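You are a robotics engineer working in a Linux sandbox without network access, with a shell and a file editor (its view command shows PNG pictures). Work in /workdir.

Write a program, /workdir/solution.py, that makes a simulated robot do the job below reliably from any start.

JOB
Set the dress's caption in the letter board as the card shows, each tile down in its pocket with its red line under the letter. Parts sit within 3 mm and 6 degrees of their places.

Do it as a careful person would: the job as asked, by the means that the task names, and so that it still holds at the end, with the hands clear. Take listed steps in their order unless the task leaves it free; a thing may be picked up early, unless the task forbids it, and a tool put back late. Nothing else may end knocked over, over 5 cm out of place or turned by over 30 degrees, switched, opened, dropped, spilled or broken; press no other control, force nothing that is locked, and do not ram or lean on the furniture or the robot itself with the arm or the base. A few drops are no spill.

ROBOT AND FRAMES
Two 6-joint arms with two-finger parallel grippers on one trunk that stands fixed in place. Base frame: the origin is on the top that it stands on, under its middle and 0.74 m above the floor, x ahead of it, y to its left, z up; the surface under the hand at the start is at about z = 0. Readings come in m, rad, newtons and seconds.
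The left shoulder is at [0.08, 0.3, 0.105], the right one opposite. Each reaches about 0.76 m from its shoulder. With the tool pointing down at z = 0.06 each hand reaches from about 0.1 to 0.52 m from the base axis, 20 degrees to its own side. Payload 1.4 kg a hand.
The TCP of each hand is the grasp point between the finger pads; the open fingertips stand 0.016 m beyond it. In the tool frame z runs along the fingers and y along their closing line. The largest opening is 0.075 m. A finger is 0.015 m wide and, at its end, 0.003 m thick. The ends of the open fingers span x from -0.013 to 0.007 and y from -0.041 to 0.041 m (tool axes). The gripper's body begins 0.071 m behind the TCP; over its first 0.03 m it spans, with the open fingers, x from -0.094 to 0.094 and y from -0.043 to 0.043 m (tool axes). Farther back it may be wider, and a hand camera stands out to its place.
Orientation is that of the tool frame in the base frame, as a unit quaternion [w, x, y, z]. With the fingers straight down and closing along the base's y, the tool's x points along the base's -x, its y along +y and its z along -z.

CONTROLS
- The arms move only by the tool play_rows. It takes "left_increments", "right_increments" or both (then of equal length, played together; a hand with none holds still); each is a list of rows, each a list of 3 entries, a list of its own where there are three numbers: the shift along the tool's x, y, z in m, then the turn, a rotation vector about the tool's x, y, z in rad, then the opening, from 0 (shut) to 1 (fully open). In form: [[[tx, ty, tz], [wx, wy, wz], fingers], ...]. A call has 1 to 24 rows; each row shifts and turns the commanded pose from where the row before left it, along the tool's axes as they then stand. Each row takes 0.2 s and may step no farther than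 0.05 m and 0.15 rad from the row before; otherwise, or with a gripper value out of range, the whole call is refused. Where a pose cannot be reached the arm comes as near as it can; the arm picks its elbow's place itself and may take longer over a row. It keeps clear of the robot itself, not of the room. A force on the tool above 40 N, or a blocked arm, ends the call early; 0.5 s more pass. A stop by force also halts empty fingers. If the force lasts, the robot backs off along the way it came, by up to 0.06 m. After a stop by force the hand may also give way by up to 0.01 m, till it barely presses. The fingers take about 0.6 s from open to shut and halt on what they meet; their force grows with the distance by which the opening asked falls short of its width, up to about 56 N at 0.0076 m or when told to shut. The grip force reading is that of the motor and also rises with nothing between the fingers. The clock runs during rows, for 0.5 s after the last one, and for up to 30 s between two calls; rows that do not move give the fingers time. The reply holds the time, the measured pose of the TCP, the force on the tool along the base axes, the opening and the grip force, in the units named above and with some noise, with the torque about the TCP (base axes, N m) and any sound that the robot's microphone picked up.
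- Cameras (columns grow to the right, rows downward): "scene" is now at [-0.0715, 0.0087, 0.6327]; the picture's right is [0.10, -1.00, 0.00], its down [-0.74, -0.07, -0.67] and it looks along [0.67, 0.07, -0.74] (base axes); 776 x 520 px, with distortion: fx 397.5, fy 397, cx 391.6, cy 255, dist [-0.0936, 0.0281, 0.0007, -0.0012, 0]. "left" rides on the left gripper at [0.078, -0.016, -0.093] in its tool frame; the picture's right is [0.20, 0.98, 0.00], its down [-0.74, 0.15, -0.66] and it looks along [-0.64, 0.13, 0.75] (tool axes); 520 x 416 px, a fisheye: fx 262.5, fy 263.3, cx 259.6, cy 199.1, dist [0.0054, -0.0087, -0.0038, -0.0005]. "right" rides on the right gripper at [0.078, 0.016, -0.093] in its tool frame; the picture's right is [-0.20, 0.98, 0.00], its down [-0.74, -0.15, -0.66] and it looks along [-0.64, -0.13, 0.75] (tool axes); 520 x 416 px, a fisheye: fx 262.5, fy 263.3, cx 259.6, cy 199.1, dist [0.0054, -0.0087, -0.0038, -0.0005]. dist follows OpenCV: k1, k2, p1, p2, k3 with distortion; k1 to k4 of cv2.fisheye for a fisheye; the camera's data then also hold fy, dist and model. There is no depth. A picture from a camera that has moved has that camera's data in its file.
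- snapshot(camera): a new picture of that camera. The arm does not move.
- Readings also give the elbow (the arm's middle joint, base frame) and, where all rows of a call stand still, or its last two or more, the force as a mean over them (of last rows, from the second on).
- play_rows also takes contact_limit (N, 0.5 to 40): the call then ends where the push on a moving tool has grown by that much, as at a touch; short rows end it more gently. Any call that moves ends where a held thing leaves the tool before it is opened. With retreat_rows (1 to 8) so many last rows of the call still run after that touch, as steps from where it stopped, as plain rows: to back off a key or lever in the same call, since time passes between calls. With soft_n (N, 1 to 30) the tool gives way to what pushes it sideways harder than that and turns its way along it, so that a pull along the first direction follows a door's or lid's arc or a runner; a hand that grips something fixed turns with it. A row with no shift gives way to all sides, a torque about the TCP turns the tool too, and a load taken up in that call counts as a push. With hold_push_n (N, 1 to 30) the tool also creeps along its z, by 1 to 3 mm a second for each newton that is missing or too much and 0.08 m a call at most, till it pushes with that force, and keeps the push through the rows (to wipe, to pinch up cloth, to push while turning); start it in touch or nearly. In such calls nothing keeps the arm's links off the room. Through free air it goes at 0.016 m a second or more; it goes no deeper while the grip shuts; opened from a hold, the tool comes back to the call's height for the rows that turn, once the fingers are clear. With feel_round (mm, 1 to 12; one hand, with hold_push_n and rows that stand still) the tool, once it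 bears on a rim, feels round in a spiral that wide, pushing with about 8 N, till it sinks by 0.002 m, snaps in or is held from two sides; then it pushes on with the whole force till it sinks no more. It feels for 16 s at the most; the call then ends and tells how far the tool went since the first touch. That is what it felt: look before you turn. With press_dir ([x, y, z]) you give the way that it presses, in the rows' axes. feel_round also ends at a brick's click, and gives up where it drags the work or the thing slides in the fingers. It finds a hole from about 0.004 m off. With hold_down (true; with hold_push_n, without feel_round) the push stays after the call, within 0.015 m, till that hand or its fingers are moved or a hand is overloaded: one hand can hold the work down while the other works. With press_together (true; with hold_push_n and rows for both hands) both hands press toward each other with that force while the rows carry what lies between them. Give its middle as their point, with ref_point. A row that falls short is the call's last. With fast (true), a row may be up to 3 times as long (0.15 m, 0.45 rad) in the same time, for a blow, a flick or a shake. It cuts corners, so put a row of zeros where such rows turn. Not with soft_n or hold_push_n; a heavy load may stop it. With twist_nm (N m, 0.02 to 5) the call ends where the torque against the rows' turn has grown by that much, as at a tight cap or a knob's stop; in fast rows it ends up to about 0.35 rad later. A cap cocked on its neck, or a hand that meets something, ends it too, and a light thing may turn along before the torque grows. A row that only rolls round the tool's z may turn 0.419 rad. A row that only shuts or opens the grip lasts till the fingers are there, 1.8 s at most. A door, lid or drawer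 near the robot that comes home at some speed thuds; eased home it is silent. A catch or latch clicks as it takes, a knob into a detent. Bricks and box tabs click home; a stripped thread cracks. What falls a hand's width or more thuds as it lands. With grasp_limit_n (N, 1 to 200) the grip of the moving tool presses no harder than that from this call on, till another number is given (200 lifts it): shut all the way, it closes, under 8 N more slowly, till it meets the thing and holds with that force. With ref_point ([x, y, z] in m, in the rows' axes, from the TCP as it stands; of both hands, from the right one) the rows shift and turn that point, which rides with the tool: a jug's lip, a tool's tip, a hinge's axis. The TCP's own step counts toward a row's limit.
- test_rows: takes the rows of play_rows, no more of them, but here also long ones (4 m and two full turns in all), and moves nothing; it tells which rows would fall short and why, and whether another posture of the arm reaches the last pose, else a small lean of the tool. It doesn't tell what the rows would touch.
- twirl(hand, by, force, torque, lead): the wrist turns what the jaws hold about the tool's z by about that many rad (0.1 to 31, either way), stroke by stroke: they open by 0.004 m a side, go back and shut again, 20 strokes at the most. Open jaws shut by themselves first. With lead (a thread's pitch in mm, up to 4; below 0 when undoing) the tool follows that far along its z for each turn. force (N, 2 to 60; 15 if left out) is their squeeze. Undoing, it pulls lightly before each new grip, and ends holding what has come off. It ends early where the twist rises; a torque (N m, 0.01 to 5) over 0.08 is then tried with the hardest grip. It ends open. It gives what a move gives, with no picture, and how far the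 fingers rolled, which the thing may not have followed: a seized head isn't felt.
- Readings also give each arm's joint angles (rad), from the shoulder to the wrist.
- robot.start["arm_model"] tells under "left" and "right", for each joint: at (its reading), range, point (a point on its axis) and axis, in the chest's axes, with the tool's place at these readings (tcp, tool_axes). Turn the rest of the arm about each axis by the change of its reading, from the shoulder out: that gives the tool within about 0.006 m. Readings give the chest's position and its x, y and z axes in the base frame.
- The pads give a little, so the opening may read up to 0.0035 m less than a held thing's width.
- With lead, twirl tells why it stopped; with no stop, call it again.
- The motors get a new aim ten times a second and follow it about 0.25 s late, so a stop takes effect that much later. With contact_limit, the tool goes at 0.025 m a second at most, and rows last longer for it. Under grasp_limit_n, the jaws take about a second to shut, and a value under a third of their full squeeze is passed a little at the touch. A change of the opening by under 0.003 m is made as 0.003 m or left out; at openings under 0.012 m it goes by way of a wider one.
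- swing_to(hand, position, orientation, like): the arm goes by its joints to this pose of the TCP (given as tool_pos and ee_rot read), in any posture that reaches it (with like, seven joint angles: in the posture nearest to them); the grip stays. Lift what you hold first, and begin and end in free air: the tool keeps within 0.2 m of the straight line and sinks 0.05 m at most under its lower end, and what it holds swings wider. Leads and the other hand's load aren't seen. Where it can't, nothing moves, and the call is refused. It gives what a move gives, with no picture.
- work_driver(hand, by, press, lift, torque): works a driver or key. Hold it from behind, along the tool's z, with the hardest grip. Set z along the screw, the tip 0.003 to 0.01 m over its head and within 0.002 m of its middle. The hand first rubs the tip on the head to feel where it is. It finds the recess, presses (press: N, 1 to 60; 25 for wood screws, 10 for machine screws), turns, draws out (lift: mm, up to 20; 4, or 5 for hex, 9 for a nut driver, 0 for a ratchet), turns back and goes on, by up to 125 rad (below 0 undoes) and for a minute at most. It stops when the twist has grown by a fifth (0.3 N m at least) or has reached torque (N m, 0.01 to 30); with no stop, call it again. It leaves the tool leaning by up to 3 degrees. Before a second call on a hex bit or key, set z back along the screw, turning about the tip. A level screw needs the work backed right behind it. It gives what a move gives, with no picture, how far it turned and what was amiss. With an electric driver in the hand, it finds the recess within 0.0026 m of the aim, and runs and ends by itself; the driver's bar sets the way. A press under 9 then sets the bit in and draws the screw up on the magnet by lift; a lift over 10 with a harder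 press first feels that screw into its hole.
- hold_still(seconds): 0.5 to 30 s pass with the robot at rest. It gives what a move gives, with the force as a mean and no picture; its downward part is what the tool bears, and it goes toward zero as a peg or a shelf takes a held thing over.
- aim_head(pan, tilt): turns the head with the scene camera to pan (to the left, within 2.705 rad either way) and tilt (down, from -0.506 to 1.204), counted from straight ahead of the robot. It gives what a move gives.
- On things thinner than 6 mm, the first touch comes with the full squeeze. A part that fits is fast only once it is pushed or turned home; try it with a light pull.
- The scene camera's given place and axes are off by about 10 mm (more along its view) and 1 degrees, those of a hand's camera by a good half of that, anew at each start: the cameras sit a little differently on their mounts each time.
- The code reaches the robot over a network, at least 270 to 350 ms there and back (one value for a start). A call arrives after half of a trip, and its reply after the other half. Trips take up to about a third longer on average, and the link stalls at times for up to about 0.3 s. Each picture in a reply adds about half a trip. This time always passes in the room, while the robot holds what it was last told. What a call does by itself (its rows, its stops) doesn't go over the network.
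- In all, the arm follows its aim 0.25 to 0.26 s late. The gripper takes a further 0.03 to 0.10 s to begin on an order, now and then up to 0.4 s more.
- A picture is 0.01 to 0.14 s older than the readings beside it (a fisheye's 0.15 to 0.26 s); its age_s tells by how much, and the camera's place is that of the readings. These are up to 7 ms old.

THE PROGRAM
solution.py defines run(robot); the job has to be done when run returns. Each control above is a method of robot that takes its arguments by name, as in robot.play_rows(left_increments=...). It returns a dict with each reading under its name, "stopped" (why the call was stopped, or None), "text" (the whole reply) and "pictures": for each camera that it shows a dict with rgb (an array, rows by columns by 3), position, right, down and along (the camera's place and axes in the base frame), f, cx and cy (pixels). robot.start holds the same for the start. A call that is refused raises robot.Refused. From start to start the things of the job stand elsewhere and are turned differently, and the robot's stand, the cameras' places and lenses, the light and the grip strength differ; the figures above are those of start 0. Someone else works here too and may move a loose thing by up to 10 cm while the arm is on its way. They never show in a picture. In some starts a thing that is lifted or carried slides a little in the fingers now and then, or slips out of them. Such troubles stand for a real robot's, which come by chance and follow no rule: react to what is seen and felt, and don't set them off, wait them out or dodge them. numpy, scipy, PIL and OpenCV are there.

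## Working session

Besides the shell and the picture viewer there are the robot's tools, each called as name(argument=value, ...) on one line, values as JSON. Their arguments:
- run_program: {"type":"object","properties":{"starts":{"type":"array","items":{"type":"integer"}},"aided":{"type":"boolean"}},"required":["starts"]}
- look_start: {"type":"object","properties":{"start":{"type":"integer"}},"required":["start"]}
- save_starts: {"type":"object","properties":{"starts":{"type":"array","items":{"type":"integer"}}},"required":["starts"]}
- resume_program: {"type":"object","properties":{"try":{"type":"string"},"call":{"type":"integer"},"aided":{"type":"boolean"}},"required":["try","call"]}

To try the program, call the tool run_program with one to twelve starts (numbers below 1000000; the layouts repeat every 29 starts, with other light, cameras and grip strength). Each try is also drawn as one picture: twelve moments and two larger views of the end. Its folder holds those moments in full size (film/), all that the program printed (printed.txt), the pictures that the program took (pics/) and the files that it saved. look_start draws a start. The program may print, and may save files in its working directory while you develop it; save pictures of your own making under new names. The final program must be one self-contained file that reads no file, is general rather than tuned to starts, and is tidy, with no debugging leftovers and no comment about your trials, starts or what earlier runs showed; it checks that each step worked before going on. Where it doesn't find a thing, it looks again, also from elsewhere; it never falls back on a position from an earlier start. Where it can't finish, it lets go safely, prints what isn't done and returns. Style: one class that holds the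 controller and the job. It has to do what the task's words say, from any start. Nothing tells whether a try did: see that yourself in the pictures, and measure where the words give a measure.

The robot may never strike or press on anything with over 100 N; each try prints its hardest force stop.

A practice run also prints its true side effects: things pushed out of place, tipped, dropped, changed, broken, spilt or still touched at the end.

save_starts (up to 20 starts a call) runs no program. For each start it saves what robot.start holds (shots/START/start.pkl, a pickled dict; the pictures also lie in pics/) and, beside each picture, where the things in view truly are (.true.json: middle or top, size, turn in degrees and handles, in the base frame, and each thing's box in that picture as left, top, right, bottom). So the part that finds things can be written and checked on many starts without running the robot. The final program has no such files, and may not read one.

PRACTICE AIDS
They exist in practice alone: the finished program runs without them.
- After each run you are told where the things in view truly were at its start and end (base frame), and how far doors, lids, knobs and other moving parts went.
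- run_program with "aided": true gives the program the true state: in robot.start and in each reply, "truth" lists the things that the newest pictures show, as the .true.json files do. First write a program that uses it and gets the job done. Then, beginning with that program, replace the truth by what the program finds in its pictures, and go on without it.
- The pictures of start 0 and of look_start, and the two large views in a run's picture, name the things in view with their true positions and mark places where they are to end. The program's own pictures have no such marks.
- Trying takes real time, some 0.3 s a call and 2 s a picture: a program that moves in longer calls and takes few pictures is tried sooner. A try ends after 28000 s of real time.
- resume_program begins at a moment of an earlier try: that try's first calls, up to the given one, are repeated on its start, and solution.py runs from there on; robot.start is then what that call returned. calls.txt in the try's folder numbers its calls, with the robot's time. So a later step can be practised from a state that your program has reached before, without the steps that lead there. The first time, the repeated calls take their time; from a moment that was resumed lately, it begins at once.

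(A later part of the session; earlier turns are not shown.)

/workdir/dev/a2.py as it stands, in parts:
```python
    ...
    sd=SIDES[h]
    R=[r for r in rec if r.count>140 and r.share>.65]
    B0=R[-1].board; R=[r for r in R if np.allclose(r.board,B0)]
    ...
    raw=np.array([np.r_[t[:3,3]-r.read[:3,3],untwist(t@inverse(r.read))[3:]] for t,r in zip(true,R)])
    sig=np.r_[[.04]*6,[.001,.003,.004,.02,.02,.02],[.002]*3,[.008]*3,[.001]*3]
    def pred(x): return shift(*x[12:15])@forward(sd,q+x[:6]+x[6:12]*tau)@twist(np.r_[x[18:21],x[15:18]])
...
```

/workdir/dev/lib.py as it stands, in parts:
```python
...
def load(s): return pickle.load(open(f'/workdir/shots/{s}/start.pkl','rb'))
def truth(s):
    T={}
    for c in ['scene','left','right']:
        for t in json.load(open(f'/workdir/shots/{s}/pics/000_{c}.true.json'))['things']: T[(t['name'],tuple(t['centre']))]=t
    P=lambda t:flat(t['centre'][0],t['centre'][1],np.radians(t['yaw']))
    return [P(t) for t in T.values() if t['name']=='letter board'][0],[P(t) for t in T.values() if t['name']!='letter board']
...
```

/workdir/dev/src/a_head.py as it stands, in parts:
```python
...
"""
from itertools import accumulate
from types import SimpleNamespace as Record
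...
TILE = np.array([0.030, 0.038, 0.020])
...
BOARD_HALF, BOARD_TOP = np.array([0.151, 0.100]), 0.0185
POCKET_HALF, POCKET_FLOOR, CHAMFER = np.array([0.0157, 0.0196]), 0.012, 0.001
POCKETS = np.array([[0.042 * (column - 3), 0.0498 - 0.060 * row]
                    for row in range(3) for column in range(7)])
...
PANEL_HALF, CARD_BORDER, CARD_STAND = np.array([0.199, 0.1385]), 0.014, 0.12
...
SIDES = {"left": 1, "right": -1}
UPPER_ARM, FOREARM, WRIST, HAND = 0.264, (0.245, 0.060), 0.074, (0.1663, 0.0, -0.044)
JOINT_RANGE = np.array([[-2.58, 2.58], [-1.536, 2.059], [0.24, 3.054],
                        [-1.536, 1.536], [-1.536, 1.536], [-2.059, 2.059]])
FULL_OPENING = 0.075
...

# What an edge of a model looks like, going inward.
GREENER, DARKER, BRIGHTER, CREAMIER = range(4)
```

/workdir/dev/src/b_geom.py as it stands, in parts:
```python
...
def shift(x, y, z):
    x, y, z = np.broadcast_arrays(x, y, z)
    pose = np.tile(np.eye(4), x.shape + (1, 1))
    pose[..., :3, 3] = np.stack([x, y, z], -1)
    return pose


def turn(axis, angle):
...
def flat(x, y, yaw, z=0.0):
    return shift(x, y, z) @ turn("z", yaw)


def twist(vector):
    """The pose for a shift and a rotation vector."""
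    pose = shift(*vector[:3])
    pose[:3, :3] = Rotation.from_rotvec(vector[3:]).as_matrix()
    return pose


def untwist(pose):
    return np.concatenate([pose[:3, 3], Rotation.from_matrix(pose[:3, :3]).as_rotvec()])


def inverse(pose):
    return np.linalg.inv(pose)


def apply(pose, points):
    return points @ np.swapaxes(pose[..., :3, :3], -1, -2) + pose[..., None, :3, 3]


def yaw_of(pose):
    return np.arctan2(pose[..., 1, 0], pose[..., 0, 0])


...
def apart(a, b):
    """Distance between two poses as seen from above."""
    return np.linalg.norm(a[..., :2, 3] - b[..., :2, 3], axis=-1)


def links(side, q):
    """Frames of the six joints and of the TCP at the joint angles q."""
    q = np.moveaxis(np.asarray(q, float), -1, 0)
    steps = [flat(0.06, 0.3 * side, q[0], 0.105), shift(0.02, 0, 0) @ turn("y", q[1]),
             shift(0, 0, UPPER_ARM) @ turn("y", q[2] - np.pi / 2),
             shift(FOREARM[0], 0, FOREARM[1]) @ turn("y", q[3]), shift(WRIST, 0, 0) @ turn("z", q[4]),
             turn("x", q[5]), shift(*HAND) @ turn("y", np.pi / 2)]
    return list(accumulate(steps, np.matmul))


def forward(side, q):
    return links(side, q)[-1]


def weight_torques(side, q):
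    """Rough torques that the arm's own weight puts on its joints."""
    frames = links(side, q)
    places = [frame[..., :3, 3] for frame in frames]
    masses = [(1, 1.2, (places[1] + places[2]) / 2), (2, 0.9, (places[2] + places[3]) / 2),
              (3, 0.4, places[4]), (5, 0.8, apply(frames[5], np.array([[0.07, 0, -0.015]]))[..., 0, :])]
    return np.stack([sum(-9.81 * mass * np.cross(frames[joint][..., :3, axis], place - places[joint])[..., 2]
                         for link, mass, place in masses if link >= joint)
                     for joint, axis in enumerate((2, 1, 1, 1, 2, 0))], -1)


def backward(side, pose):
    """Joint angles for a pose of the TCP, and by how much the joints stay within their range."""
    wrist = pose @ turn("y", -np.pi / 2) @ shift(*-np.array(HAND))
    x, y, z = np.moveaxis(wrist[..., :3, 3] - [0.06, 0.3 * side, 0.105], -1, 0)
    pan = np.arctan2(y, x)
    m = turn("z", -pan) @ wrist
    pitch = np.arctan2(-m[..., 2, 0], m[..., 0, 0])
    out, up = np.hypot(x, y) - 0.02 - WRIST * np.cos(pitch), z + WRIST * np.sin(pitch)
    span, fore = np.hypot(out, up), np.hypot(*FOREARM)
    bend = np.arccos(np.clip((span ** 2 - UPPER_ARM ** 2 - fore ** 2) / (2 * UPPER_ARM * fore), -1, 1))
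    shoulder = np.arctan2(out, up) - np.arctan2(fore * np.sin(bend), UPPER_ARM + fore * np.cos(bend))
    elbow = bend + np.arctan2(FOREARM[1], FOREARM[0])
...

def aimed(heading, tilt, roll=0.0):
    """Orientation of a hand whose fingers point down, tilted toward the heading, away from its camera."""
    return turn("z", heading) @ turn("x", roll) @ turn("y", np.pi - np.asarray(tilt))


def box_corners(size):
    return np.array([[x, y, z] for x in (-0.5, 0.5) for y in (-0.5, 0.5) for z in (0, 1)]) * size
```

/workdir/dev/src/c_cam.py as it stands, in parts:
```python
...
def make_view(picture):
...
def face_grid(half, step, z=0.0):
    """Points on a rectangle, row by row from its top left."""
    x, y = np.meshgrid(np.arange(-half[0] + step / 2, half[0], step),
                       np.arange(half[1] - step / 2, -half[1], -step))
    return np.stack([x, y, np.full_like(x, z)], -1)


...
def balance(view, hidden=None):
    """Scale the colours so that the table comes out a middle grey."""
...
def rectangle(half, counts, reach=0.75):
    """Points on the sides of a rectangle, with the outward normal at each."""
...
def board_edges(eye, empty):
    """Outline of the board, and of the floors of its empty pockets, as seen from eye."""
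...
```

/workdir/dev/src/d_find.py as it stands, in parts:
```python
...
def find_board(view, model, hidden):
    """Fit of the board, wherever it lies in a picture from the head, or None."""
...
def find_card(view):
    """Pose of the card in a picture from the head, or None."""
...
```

View /workdir/dev/out/a.png

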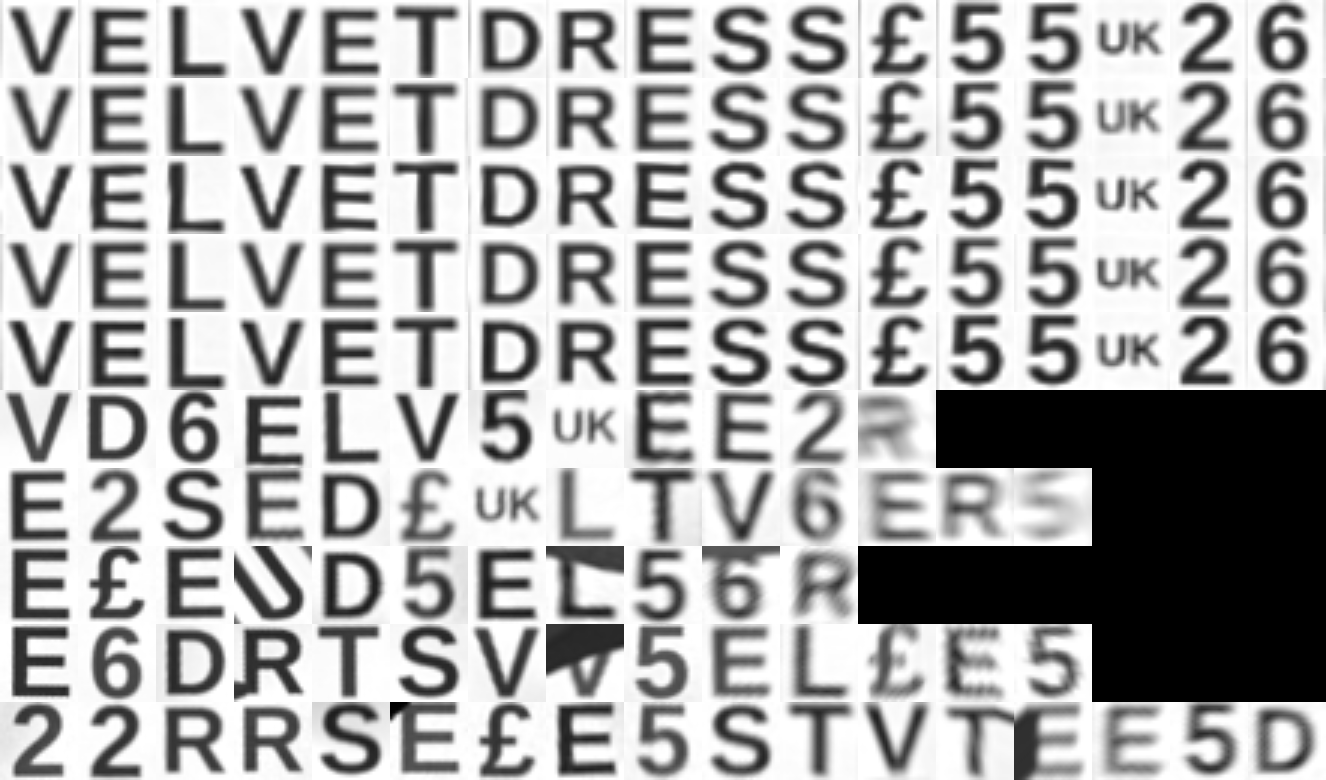

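```bash
cd /workdir/dev; python - <<'E'
s=open('a2.py').read()
s=s.replace("R=[r for r in rec if r.count>140 and r.share>.65]","R=[r for r in rec if r.count>140 and r.share>.65 and np.linalg.norm((r.cam@inverse(r.mount))[:3,3]-r.read[:3,3])<.03]")
s=s[:s.index("    sig=np.r_")]+'''    out=[]
    for fl in (1,1e-3):
        sig=np.r_[[.04]*6,np.array([.001,.003,.004,.02,.02,.02])*fl,[.002]*3,[.008]*3,[.001]*3,.001,.001,.007]
        def pred(x): return shift(*x[12:15])@forward(sd,q+x[:6]+x[6:12]*tau)@twist(np.r_[x[18:21],x[15:18]])
        def err(x):
            W=B0@flat(*x[21:])@inverse(B0)
            return np.array([np.r_[t[:3,3]-p[:3,3],untwist(t@inverse(p))[3:]] for t,p in zip(W@true,pred(x))])
        o=least_squares(lambda x:np.r_[(err(x)/[.001,.001,.001,.004,.004,.004]).ravel(),x/sig],np.zeros(24),x_scale=sig); x=o.x
        k=np.array([1e3]*3+[57.3]*3); f=lambda a:np.array2string(a,precision=1,floatmode='fixed'); out.append(f(err(x).std(0)*k))
    dq=backward(sd,inverse(shift(*x[12:15]))@B0@flat(*x[21:])@inverse(B0)@true@inverse(twist(np.r_[x[18:21],x[15:18]])))[0]-q
    print(s,h,len(R),*out,'dq sd',f(dq.std(0)*1e3),'base',f(x[12:15]*1e3),'tool',f(x[15:18]*57.3),f(x[18:21]*1e3))
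'''
open('a3.py','w').write(s)
E
python a3.py
```

```text
1 left 15 [1.3 0.7 1.5 0.3 0.2 0.3] [1.2 1.1 1.6 0.3 0.2 0.3] dq sd [3.6 5.9 6.4 6.6 4.5 6.6] base [-0.4 -0.3 -1.2] tool [-0.3 -0.5  0.2] [ 0.2 -0.6 -0.4]
1 right 10 [0.9 0.5 1.4 0.3 0.2 0.2] [0.9 0.6 1.4 0.3 0.2 0.2] dq sd [2.8 5.5 7.9 6.7 3.9 3.3] base [-1.6 -0.9  0.0] tool [ 0.0 -0.5 -0.1] [-0.4  0.8 -0.5]
5 left 7 [0.9 0.9 1.7 0.2 0.2 0.2] [0.9 1.0 1.9 0.2 0.3 0.2] dq sd [ 1.9  9.6 21.3 16.4  4.0  3.4] base [-0.7  1.2  1.4] tool [-0.0 -0.1  0.0] [ 0.9 -0.8 -1.1]
5 right 13 [1.9 1.0 1.4 0.2 0.2 0.3] [1.9 1.0 1.5 0.2 0.2 0.3] dq sd [ 4.4 10.0 13.8 12.3  5.1  7.3] base [-11.0  -2.8   3.0] tool [-0.1 -0.3 -0.2] [ 0.9  1.3 -1.5]
10 left 8 [0.9 0.5 1.7 0.2 0.1 0.2] [1.0 0.4 1.9 0.3 0.2 0.2] dq sd [2.4 3.9 7.9 7.0 2.7 4.7] base [-1.4  0.2 -0.5] tool [-0.2 -0.1  0.1] [ 0.5 -1.0 -0.4]
10 right 14 [0.6 0.9 1.5 0.3 0.3 0.2] [0.6 1.0 1.6 0.3 0.3 0.2] dq sd [ 3.6  5.9 10.5 10.8  5.1  5.4] base [3.6 2.0 0.1] tool [-0.2 -0.2 -0.2] [-0.1  0.3 -0.5]
8 left 14 [1.0 1.2 0.9 0.2 0.1 0.2] [1.1 1.2 0.9 0.2 0.1 0.2] dq sd [3.7 4.3 8.8 6.7 4.0 6.3] base [ 1.9 -0.5 -0.2] tool [-0.0 -0.2  0.1] [ 0.3 -0.8 -1.4]
8 right 12 [1.3 0.8 1.3 0.1 0.2 0.3] [1.3 0.8 1.5 0.1 0.2 0.3] dq sd [ 3.5  6.9 13.6 10.4  4.5  4.4] base [-4.1 -1.5  2.1] tool [ 0.1 -0.5 -0.2] [-0.3  0.4 -1.3]
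14 left 10 [ 4.3 11.0  2.9  0.4  0.5  0.3] [ 4.2 11.7  4.3  0.2  0.4  0.3] dq sd [26.2 34.4 60.5 32.8  9.6 24.8] base [-0.8 -6.1 13.7] tool [-0.0  0.7  0.0] [-11.8  -0.3  -8.3]
14 right 9 [0.8 0.8 0.6 0.1 0.2 0.2] [0.9 0.9 0.5 0.1 0.2 0.2] dq sd [3.4 2.9 4.7 5.1 3.8 5.6] base [1.1 0.0 1.8] tool [ 0.1 -0.3 -0.0] [-0.3 -0.3 -1.0]
```

```bash
cd /workdir/dev; python - <<'E'
s=open('src/b_geom.py').read()
a=s.index('def links(side, q):'); b=s.index('def aimed(')
s=s[:a]+'''def forward(side, q):
    """Pose of the TCP at the joint angles q."""
    q = np.moveaxis(np.asarray(q, float), -1, 0)
    return (flat(0.06, 0.3 * side, q[0], 0.105) @ shift(0.02, 0, 0) @ turn("y", q[1])
            @ shift(0, 0, UPPER_ARM) @ turn("y", q[2] - np.pi / 2)
            @ shift(FOREARM[0], 0, FOREARM[1]) @ turn("y", q[3]) @ shift(WRIST, 0, 0)
            @ turn("z", q[4]) @ turn("x", q[5]) @ shift(*HAND) @ turn("y", np.pi / 2))


def backward(side, pose):
    """Joint angles for a pose of the TCP; out of reach, the elbow comes out straight."""
    wrist = pose @ (turn("y", -np.pi / 2) @ shift(*-np.array(HAND)))
    x, y, z = np.moveaxis(wrist[..., :3, 3] - [0.06, 0.3 * side, 0.105], -1, 0)
    pan = np.arctan2(y, x)
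    m = turn("z", -pan) @ wrist
    pitch = np.arctan2(-m[..., 2, 0], m[..., 0, 0])
    out, up = np.hypot(x, y) - 0.02 - WRIST * np.cos(pitch), z + WRIST * np.sin(pitch)
    span, fore = np.hypot(out, up), np.hypot(*FOREARM)
    bend = np.arccos(np.clip((span ** 2 - UPPER_ARM ** 2 - fore ** 2) / (2 * UPPER_ARM * fore), -1, 1))
    shoulder = np.arctan2(out, up) - np.arctan2(fore * np.sin(bend), UPPER_ARM + fore * np.cos(bend))
    elbow = bend + np.arctan2(FOREARM[1], FOREARM[0])
    return np.stack([pan, shoulder, elbow, pitch - shoulder - elbow + np.pi / 2,
                     np.arcsin(np.clip(m[..., 1, 0], -1, 1)), np.arctan2(-m[..., 1, 2], m[..., 1, 1])], -1)


'''+s[b:]
s+='''

# ---------------------------------------------------------------- grasps and clearance

def hand_points():
    """Points on a shut hand, how they part as it opens, and the distance each is to keep."""
    points = []
    for z in (0.016, 0.011, 0.005, -0.002, -0.01, -0.02, -0.03, -0.045, -0.06):
        back = np.interp(-z, (-0.016, 0.01, 0.045, 0.06), (-0.006, -0.028, -0.068, -0.095))
        front, thick = 0.007 + 0.1 * (0.016 - z), 0.003 + 0.27 * (0.016 - z)
        points += [[x, jaw * y, z, jaw / 2] for jaw in (1, -1) for y in (0, thick)
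                   for x in np.linspace(back, front, 3 if z > 0 else 5)]
    points += [[x, y, z, 0] for x in np.linspace(-0.095, 0.01, 5) for y in (-0.045, 0, 0.045)
               for z in (-0.062, -0.09)]
    points += [[radius * np.cos(angle) - 0.044, radius * np.sin(angle), z, 0] for angle in np.arange(8) * np.pi / 4
               for z, radius in [(-0.13, 0.035), (-0.18, 0.05), (-0.24, 0.055)]]
    points = np.array(points)
    return points[:, :3], np.outer(points[:, 3], [0, 1, 0])


def camera_points(side):
    """Points on the camera of a hand and on its bracket."""
    case = (box_corners([0.024, 0.024, 0.024]) - [0, 0, 0.012]) @ turn("y", -0.72)[:3, :3].T
    bracket = [[x, y, -0.095] for x in (0.03, 0.06) for y in (-0.025, 0.025)]
    return np.concatenate([case + [0.087, -0.018 * side, -0.1035], bracket])


def clearance(poses, points, boxes):
    """How far points that ride on poses stay off the table and off boxes, beyond a margin."""
    placed = apply(poses, points)
    gap = placed[..., 2].copy()
    for pose, size in boxes:
        near = apart(poses, pose) < np.linalg.norm(size) + 0.15
        local = apply(inverse(pose), placed[near]) - [0, 0, size[2] / 2]
        gap[near] = np.minimum(gap[near], (np.abs(local) - np.asarray(size) / 2).max(-1))
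    return (gap - 0.025 * np.linalg.norm(points, axis=-1)).min(-1)


def grasp_table():
    """Ways to hold a tile: the tool's pose in the tile's frame, the width gripped, and their costs."""
    rows = []
    for quarter, tilt, short in product(range(4), [*range(-25, 45, 5), 43, 46, 49], (0, 0.005, 0.01, 0.014)):
        width, length, tilt = TILE[1 - quarter % 2], TILE[quarter % 2], np.radians(tilt)
        if short <= length / 2 - 0.0045:
            height = TIP_HEIGHT + 0.016 * np.cos(tilt) + 0.007 * abs(np.sin(tilt))
            pose = turn("z", quarter * np.pi / 2) @ shift(-short - 0.008 * np.sin(tilt), 0, height) @ aimed(0, tilt)
            rows.append((pose, width, quarter, 0.6 * tilt ** 2 + 40 * short, 3 * abs(tilt) ** 3 + 0.2 * (width < length)))
    return Record(**dict(zip(("pose", "width", "quarter", "to_pick", "to_insert"), map(np.array, zip(*rows)))))
'''
open('src/b_geom.py','w').write(s)
s=open('src/a_head.py').read()
s=s.replace("import accumulate","import product")
s=s.replace("[0.24, 3.054]","[0.36, 3.054]")
s=s.replace("# What an edge","""TIP_HEIGHT = 0.0095  # of the fingertips over the underside of a held tile
CARRY_HEIGHT = 0.046  # of a carried tile over the table

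# Spread of the errors that are calibrated.  For an arm: the joints' offsets, their play, the place
# of its foot, and the pose of its tool.  Then the pose of the head's camera, and that of the board.
OFFSETS, PLAY, FOOT, TOOL = slice(0, 6), slice(6, 12), slice(12, 15), slice(15, 21)
HEAD, BOARD = slice(42, 48), slice(48, 51)
ARM_SPREAD = np.repeat([0.015, 0.035, 0.05, 0.0025, 0.004, 0.004, 0.0007, 0.007], [1, 4, 1, 3, 3, 3, 3, 3])
SPREAD = np.concatenate([ARM_SPREAD, ARM_SPREAD, [0.007, 0.007, 0.012] + [0.012] * 3, [0.1, 0.1, 0.5]])

# What an edge""")
open('src/a_head.py','w').write(s)
E
cat > src/e_class.py <<'E'


# ---------------------------------------------------------------- the controller and the job

class Typesetter:
    """Drives both arms and sets the caption."""

    def __init__(self, robot):
        self.robot = robot
        self.arms = [Record(name=name, side=side, errors=slice(21 * k, 21 * k + 21), opening=FULL_OPENING,
                            mount=None, view=None, tile=None, grip=None)
                     for k, (name, side) in enumerate(SIDES.items())]
        self.state, self.covariance = np.zeros(len(SPREAD)), np.diag(SPREAD ** 2)
        self.grasps = grasp_table()
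        self.hand, self.parting = hand_points()
        self.card = None
        self.glyphs, self.kinds = {}, {}
        self.tiles, self.filled = [], set()
        self.spots = face_grid([0.36, 0.56], 0.03, TILE[2]).reshape(-1, 3) + [0.46, 0, 0]
        self.unseen = np.ones(len(self.spots), bool)
        self.take_readings(robot.start)
        for arm in self.arms:
            arm.command = arm.read

    # ------------------------------------------------------------ where things truly are

    def take_readings(self, reply):
        for arm in self.arms:
            arm.read = shift(*reply[arm.name + "_tool_pos"])
            arm.read[:3, :3] = Rotation.from_quat(np.roll(reply[arm.name + "_ee_rot"], -1)).as_matrix()
            arm.width = reply[arm.name + "_gripper_width"]

    def tool(self, arm, state=None):
        """True pose of a hand's TCP."""
        errors = (self.state if state is None else state)[arm.errors]
        joints = backward(arm.side, arm.read) + errors[OFFSETS] + errors[PLAY]
        return shift(*errors[FOOT]) @ forward(arm.side, joints) @ twist(errors[TOOL])

    def joints(self, arm, poses):
        """What the joints read at true poses of the TCP, and how far they stay within their range."""
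        errors = self.state[arm.errors]
        true = backward(arm.side, shift(*-errors[FOOT]) @ poses @ inverse(twist(errors[TOOL])))
        read = true - errors[OFFSETS] - errors[PLAY]
        return read, np.minimum(read - JOINT_RANGE[:, 0], JOINT_RANGE[:, 1] - read).min(-1)

    def board(self, state=None):
        return flat(*(self.state if state is None else state)[BOARD])

    def card_pose(self):
        return self.card.told @ twist(self.state[HEAD]) @ self.card.relative

    def seat(self, pocket):
        """Pose of a tile that is down in a pocket."""
        return self.board() @ shift(*POCKETS[pocket], POCKET_FLOOR)

    def boxes(self, without=None, filled=None):
        """What a hand has to keep off."""
        boxes = [(shift(0.06, 0.3 * side, 0), size) for side in (1, -1)
                 for size in ([0.12, 0.12, 0.17], [0.1, 0.24, 0.025])]
        if self.card:
            boxes += [(self.card_pose() @ shift(0, 0, -CARD_STAND), [*2 * (PANEL_HALF + CARD_BORDER), CARD_STAND + 0.005]),
                      (self.board(), [*2 * BOARD_HALF, BOARD_TOP])]
        boxes += [(self.seat(pocket), TILE) for pocket in (self.filled if filled is None else filled)]
        return boxes + [(tile.pose, TILE) for tile in self.tiles if tile is not without]

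    def body(self, arm, opening):
        """Points on a hand and its camera, for one opening or for several."""
        hand = self.hand + np.multiply.outer(opening, self.parting)
        camera = camera_points(arm.side)
        return np.concatenate([hand, np.broadcast_to(camera, hand.shape[:-2] + camera.shape)], -2)

    # ------------------------------------------------------------ planning

    def reach_cost(self, arm, poses):
        """Cost of the postures for poses of the tool and for lifting from them."""
        room = np.minimum(*(self.joints(arm, shift(0, 0, lift) @ poses)[1] for lift in (0, 0.018)))
        inside = (room > 0.03) & (poses[..., 1, 3] * arm.side > -0.24)
        return np.where(inside, 3 * np.maximum(0.2 - room, 0), np.inf)

    def hold_cost(self, arm, poses, openings, boxes):
        """Cost of putting a hand at poses; infinite where it does not reach or fit."""
        cost = self.reach_cost(arm, poses)
        able = np.isfinite(cost)
        gap = clearance(poses[able], self.body(arm, openings[able]), boxes)
        cost[able] += np.where(gap > 0, 150 * np.maximum(0.003 - gap, 0), np.inf)
        return cost

    def pick_costs(self, tile):
        grasps, boxes = self.grasps, self.boxes(tile)
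        return np.array([self.hold_cost(arm, tile.pose @ grasps.pose, grasps.width + 0.01, boxes)
                         for arm in self.arms]) + grasps.to_pick

    def insert_costs(self, pocket, tile=None, filled=None):
        grasps, boxes = self.grasps, self.boxes(tile, filled)
        return np.array([self.hold_cost(arm, self.seat(pocket) @ grasps.pose, grasps.width + 0.004, boxes)
                         for arm in self.arms]) + grasps.to_insert

    def free_places(self, tile):
        """Poses on the table where a tile can be put down to be gripped anew."""
        spots = self.spots[(self.spots[:, 0] < 0.6) & (np.abs(self.spots[:, 1]) < 0.45)]
        spots = shift(spots[:, 0], spots[:, 1], 0.1)
        free = clearance(spots, np.array([[0, 0, -0.0]]), []) > 0
        for pose, size in self.boxes(tile):
            local = apply(inverse(pose), spots[:, :3, 3] - [0, 0, 0.09]) - [0, 0, size[2] / 2]
            free &= (np.abs(local) - np.asarray(size) / 2).max(-1) > 0.042
        return (shift(0, 0, -0.1) @ spots[free, None] @ turn("z", np.arange(12) * np.pi / 6)).reshape(-1, 4, 4)

    def best_of_each_side(self, costs):
        """For each arm and each side of the tile, the cheapest grasp: arm, grasp and cost."""
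        for number, quarter in product(range(2), range(4)):
            row = np.where(self.grasps.quarter == quarter, costs[number], np.inf)
            if np.isfinite(row.min()):
                yield self.arms[number], row.argmin(), row.min()

    def plan_stopover(self, tile, picks, inserts):
        """The cheapest way to put a tile down where it can be gripped as its pocket needs."""
        places, grasps, boxes = self.free_places(tile), self.grasps, self.boxes(tile)
        firsts, seconds = ([(arm, grasp, cost + self.reach_cost(arm, places @ grasps.pose[grasp]))
                            for arm, grasp, cost in self.best_of_each_side(costs)] for costs in (picks, inserts))
        travel = apart(places, tile.pose) + apart(places, self.board())
        best = Record(cost=np.inf)
        for (arm, grasp, put), (taker, regrasp, take) in product(firsts, seconds):
            costs = put + take + travel + grasps.to_pick[regrasp] + 0.8
            order = np.argsort(costs)[:40]
            order = order[costs[order] < best.cost]
            if len(order):
                for hand, k in ((arm, grasp), (taker, regrasp)):
                    gap = clearance(places[order] @ grasps.pose[k], self.body(hand, grasps.width[k] + 0.016), boxes)
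                    costs[order[gap < 0.002]] = np.inf
                choice = order[costs[order].argmin()]
                if costs[choice] < best.cost:
                    best = Record(cost=costs[choice], tile=tile, arm=arm, grasp=grasp, place=places[choice], pocket=None)
        return best

    def plan_tile(self, tile, pocket):
        """The cheapest next move that brings a tile toward a pocket."""
        picks, inserts = self.pick_costs(tile), self.insert_costs(pocket, tile)
        costs = picks + inserts
        number, grasp = np.unravel_index(costs.argmin(), costs.shape)
        direct = Record(cost=costs.min(), tile=tile, arm=self.arms[number], grasp=grasp, pocket=pocket)
        if direct.cost <= picks.min() + inserts.min() + 1.0:
            return direct
        return min(direct, self.plan_stopover(tile, picks, inserts), key=lambda plan: plan.cost)

    def pocket_order(self):
        """The open pockets, so that none is walled in by those before it."""
        left, order = set(self.glyphs) - self.filled, []
        while left:
            costs = {pocket: self.insert_costs(pocket, filled=self.filled | left - {pocket}).min() for pocket in left}
            easy = sorted(left, key=lambda pocket: (costs[pocket], self.seat(pocket)[0, 3]))
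            easy = [pocket for pocket in easy if pocket == easy[0] or costs[pocket] < costs[easy[0]] + 0.3]
            left, order = left - set(easy), order + easy
        return order[::-1]
E
cat > p1.py <<'E'
from lib import *
def fake(s):
    d=load(s); J=Typesetter(Record(start=d)); B,tl=truth(s); J.state[BOARD]=[B[0,3],B[1,3],yaw_of(B)]
    for k in (s,s+29):
        try: v=make_view(load(k)['pictures']['scene'])
        except: continue
        balance(v); c=find_card(v)
        if c is not None:
            f=find_board(v,lambda e:board_edges(e,np.arange(21)),np.zeros(v.image.shape[:2],np.uint8)); c=B@inverse(f.pose)@c; break
    if c is None: c=flat(max(B[0,3]+.27,.7),B[1,3],-np.pi/2,.13)@turn('x',1.05)
    J.card=Record(told=np.eye(4),relative=c); J.glyphs={p:0 for p in [0,1,2,3,4,5,7,8,9,10,11,14,15,16,18,19,20]}
    J.tiles=[Record(pose=T) for T in tl]; return J
if __name__=='__main__':
  for s in range(29):
    J=fake(s); t=time.time(); G=J.grasps; tilt=np.degrees(np.arcsin(-G.pose[:,2,0])).round().astype(int)
    bad=[];hi=[]
    for T in J.tiles:
        c=J.pick_costs(T)
        if np.isinf(c.min()):
            reach=min(J.reach_cost(a,T.pose@G.pose).min() for a in J.arms)
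            bad.append((*T.pose[:2,3].round(2).tolist(),round(float(np.hypot(T.pose[0,3]-.06,abs(T.pose[1,3])-.3)),3),'blocked' if reach<9 else 'far'))
        elif abs(tilt[c.min(0).argmin()])>35: hi.append(int(tilt[c.min(0).argmin()]))
    J.tiles=[]; o=J.pocket_order(); P=[]
    for p in o:
        c=J.insert_costs(p)+G.to_pick; P.append(int(tilt[c.min(0).argmin()]) if c.min()<99 else 99); J.filled.add(p)
    print(s,'tiles',bad,hi,'pockets',[p for p in P if abs(p)>20],round(time.time()-t))
E
time python p1.py
```

```text
0 tiles [] [40] pockets [] 1
1 tiles [] [] pockets [] 1
2 tiles [] [] pockets [30, -25, 25] 1
3 tiles [] [46, 43] pockets [] 2
4 tiles [(0.14, -0.24, 0.1, 'blocked')] [] pockets [25, 25] 1
5 tiles [] [40] pockets [40, 35, 35, 30, 25, 30] 1
6 tiles [] [] pockets [35, 30, 30, 25, 30, 25, -25] 1
7 tiles [] [43, 40] pockets [] 1
8 tiles [] [49] pockets [46, 40, 40, 35, -25, 30, 30, 30, 25, 25] 1
9 tiles [(0.73, 0.34, 0.672, 'far')] [40] pockets [35, 30, 25, 30, 25, -25, -25] 1
10 tiles [] [40] pockets [] 2
11 tiles [] [46] pockets [] 1
12 tiles [(0.68, 0.19, 0.63, 'blocked'), (0.69, -0.03, 0.684, 'blocked')] [43, 43, 43] pockets [35, 30, 30, 25, 25] 1
13 tiles [] [43] pockets [] 2
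14 tiles [] [40, 43] pockets [] 1
15 tiles [] [] pockets [] 2
16 tiles [(0.77, 0.31, 0.709, 'far')] [] pockets [99, 49, 49, 46, 40, 40, 40, 30, 30, 30, 25] 1
17 tiles [] [] pockets [] 1
18 tiles [] [40, 46] pockets [35, 35, 30, 30, 25] 1
19 tiles [(0.71, -0.15, 0.67, 'far')] [] pockets [35, 35, 30, 30, 25] 1
20 tiles [] [43, 40] pockets [] 1
21 tiles [] [] pockets [] 1
22 tiles [] [43] pockets [35, 25, 30, 25] 1
23 tiles [] [49] pockets [] 1
24 tiles [] [40, 43] pockets [] 2
25 tiles [] [] pockets [] 2
26 tiles [] [43, 46] pockets [] 1
27 tiles [] [40] pockets [] 1
28 tiles [] [] pockets [35, 35, 30, 30, 30, 25] 1
real	0m51.986s
user	0m51.756s
sys	0m0.248s
```

```bash
cd /workdir; tail -22 runs/009_start0/printed.txt | cut -c1-200; grep -n "cam" runs/008_start0/printed.txt | head
```

```text
   truth letter board [0.48, 0.0, 0.01] -90.0 0
move t 25.7 p [0.3892 0.0416 0.0319] err mm [20.2 -0.4  0.9] deg [-0.61 -3.79  0.77] F [3.9, -0.5, -0.3] w 0.0 42.5 None []
[4.99, -0.7, 0.48]
   truth letter board [0.479, 0.0, 0.01] -90.0 0
move t 28.9 p [0.3793 0.0365 0.0355] err mm [30.3 -5.5  5.5] deg [-1.67 -6.22  1.29] F [5.8, -0.8, -0.7] w 0.0 42.0 None []
[7.61, -2.38, 1.01]
   truth letter board [0.472, -0.001, 0.01] -88.0 0
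move t 32.0 p [0.3343 0.0431 0.0284] err mm [ 5.3  1.1 -0.6] deg [ 0.34 -0.46  0.13] F [1.5, -0.6, -1.0] w 0.0 42.1 None []
[2.52, -1.69, -0.1]
   truth letter board [0.47, -0.001, 0.01] -87.0 0
Traceback (most recent call last):
  File "solution.py", line 51, in run
    x.move(h,x.pose(h)[0]+[0.005,0,0])
             ~~~~~~^^^
  File "solution.py", line 12, in pose
    return np.array(s.last[h+'_tool_pos']),Rot.from_quat(s.last[h+'_ee_rot'],scalar_first=True).as_matrix()
                    ~~~~~~^^^^^^^^^^^^^^^
KeyError: 'left_tool_pos'
```

```bash
cd /workdir/dev; python - <<'E'
s=open('src/b_geom.py').read()
s=s.replace('''turn("z", heading) @ turn("x", roll) @ turn("y", np.pi - np.asarray(tilt))''','''turn("z", heading) @ turn("y", np.pi - np.asarray(tilt)) @ turn("z", roll)''')
s=s[:s.index("def grasp_table():")]+'''def grasp_table():
    """Ways to hold a tile: the tool's pose in the tile's frame, the width gripped, and their costs.

    Square grasps can set a tile in a pocket.  Askew ones reach farther, and only fetch it.
    """
    square = product([*range(-25, 45, 5), 43, 46, 49], [0], [0], (0, 0.005, 0.01, 0.014))
    askew = product((40, 45, 49, 53, 57), range(-30, 31, 10), (-24, -16, -8, 0, 8, 16, 24), (0.005, 0.01, 0.014))
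    outline = np.column_stack([rectangle(TILE[:2] / 2, (9, 9), 1)[0], np.full(36, TILE[2] - 0.004)])
    rows = []
    for (*angles, short), quarter in product([*square, *askew], range(4)):
        tilt, skew, roll = np.radians(angles)
        height = TIP_HEIGHT + 0.016 * np.cos(tilt) + 0.007 * abs(np.sin(tilt))
        pose = (turn("z", quarter * np.pi / 2) @ flat(-short, 0, skew)
                @ shift(-0.008 * np.sin(tilt), 0, height) @ aimed(0, tilt, roll))
        spanned = apply(inverse(pose), outline)
        width = 2 * np.abs(spanned[spanned[:, 2] < 0.021, 1]).max()
        off_square = np.arccos(min(abs(pose[1 - quarter % 2, 1]), 1))
        if short <= TILE[quarter % 2] / 2 - 0.0045 and off_square < 0.55 and width < 0.06:
            to_pick = 0.6 * tilt ** 2 + 40 * short + 2 * off_square + 3 * abs(roll)
            to_insert = np.inf if skew or roll else 3 * abs(tilt) ** 3 + 0.2 * (quarter % 2)
            rows.append((pose, width, quarter, to_pick, to_insert))
    return Record(**dict(zip(("pose", "width", "quarter", "to_pick", "to_insert"), map(np.array, zip(*rows)))))
'''
open('src/b_geom.py','w').write(s)
s=open('src/e_class.py').read()
a=s.index("    def hold_cost("); b=s.index("    def free_places(")
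s=s[:a]+'''    def hold_costs(self, pose, costs, gap, boxes):
        """Cost of each grasp of each arm on a tile at pose; infinite where it does not reach or fit."""
        poses = pose @ self.grasps.pose
        costs = np.array([costs + self.reach_cost(arm, poses) for arm in self.arms])
        for arm, cost in zip(self.arms, costs):
            able = np.flatnonzero(np.isfinite(cost))
            for some in np.array_split(able[np.argsort(cost[able])], len(able) // 250 + 1):
                if len(some) and cost[some[0]] > cost.min() + 1.5:
                    cost[some] = np.inf
                    continue
                room = clearance(poses[some], self.body(arm, self.grasps.width[some] + 2 * gap), boxes)
                cost[some] += np.where(room > 0, 150 * np.maximum(0.003 - room, 0), np.inf)
        return costs

    def pick_costs(self, tile):
        return self.hold_costs(tile.pose, self.grasps.to_pick, 0.004, self.boxes(tile))

    def insert_costs(self, pocket, tile=None, filled=None):
        return self.hold_costs(self.seat(pocket), self.grasps.to_insert, 0.002, self.boxes(tile, filled))

'''+s[b:]
s=s.replace("[0.12, 0.12, 0.17]","[0.085, 0.085, 0.16]")
open('src/e_class.py','w').write(s)
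s=open('p1.py').read()
s=s.replace("tilt=np.degrees(np.arcsin(-G.pose[:,2,0])).round().astype(int)","tilt=(np.degrees(np.arccos(-G.pose[:,2,2]))*np.sign(-G.pose[:,2,0])).round().astype(int); inc=np.degrees(np.arcsin(G.pose[:,2,1])).round().astype(int); mis=np.degrees(np.arccos(abs(G.pose[:,:,1]).max(1))).round().astype(int)")
s=s.replace("hi.append(int(tilt[c.min(0).argmin()]))","k=c.min(0).argmin(); hi.append((int(tilt[k]),int(inc[k]),int(mis[k]),round(float(c.min()),1)))").replace("range(29)","[4,8,9,11,12,16,18,19,23,26]")
open('p1.py','w').write(s)
E
time python p1.py
```

```text
4 tiles [] [] pockets [25, 25] 3
8 tiles [] [(49, 0, 0, 0.4)] pockets [46, 40, 40, 35, -25, 30, 30, 30, 25, 25] 2
9 tiles [] [(53, 0, 0, 1.0), (40, 0, 0, 0.3)] pockets [35, 30, 25, 30, 25, -25, -25] 2
11 tiles [] [(45, 0, 0, 0.7)] pockets [] 2
12 tiles [] [(43, 0, 0, 0.5), (45, 0, 10, 1.1), (49, 18, 24, 3.3), (43, 0, 0, 0.3), (43, 0, 0, 0.3)] pockets [35, 30, 30, 25, 25] 2
16 tiles [(0.77, 0.31, 0.709, 'blocked')] [] pockets [99, 49, 49, 46, 40, 40, 40, 30, 30, 30, 25] 2
18 tiles [] [(40, 0, 0, 0.3), (46, 0, 0, 0.4)] pockets [35, 35, 30, 30, 25] 2
19 tiles [] [(53, 0, 0, 1.3)] pockets [35, 35, 30, 30, 25] 2
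23 tiles [] [(49, 0, 0, 0.4)] pockets [] 2
26 tiles [] [(43, 0, 0, 0.5), (46, 0, 0, 0.4)] pockets [] 2
real	0m26.622s
user	0m26.639s
sys	0m0.156s
```

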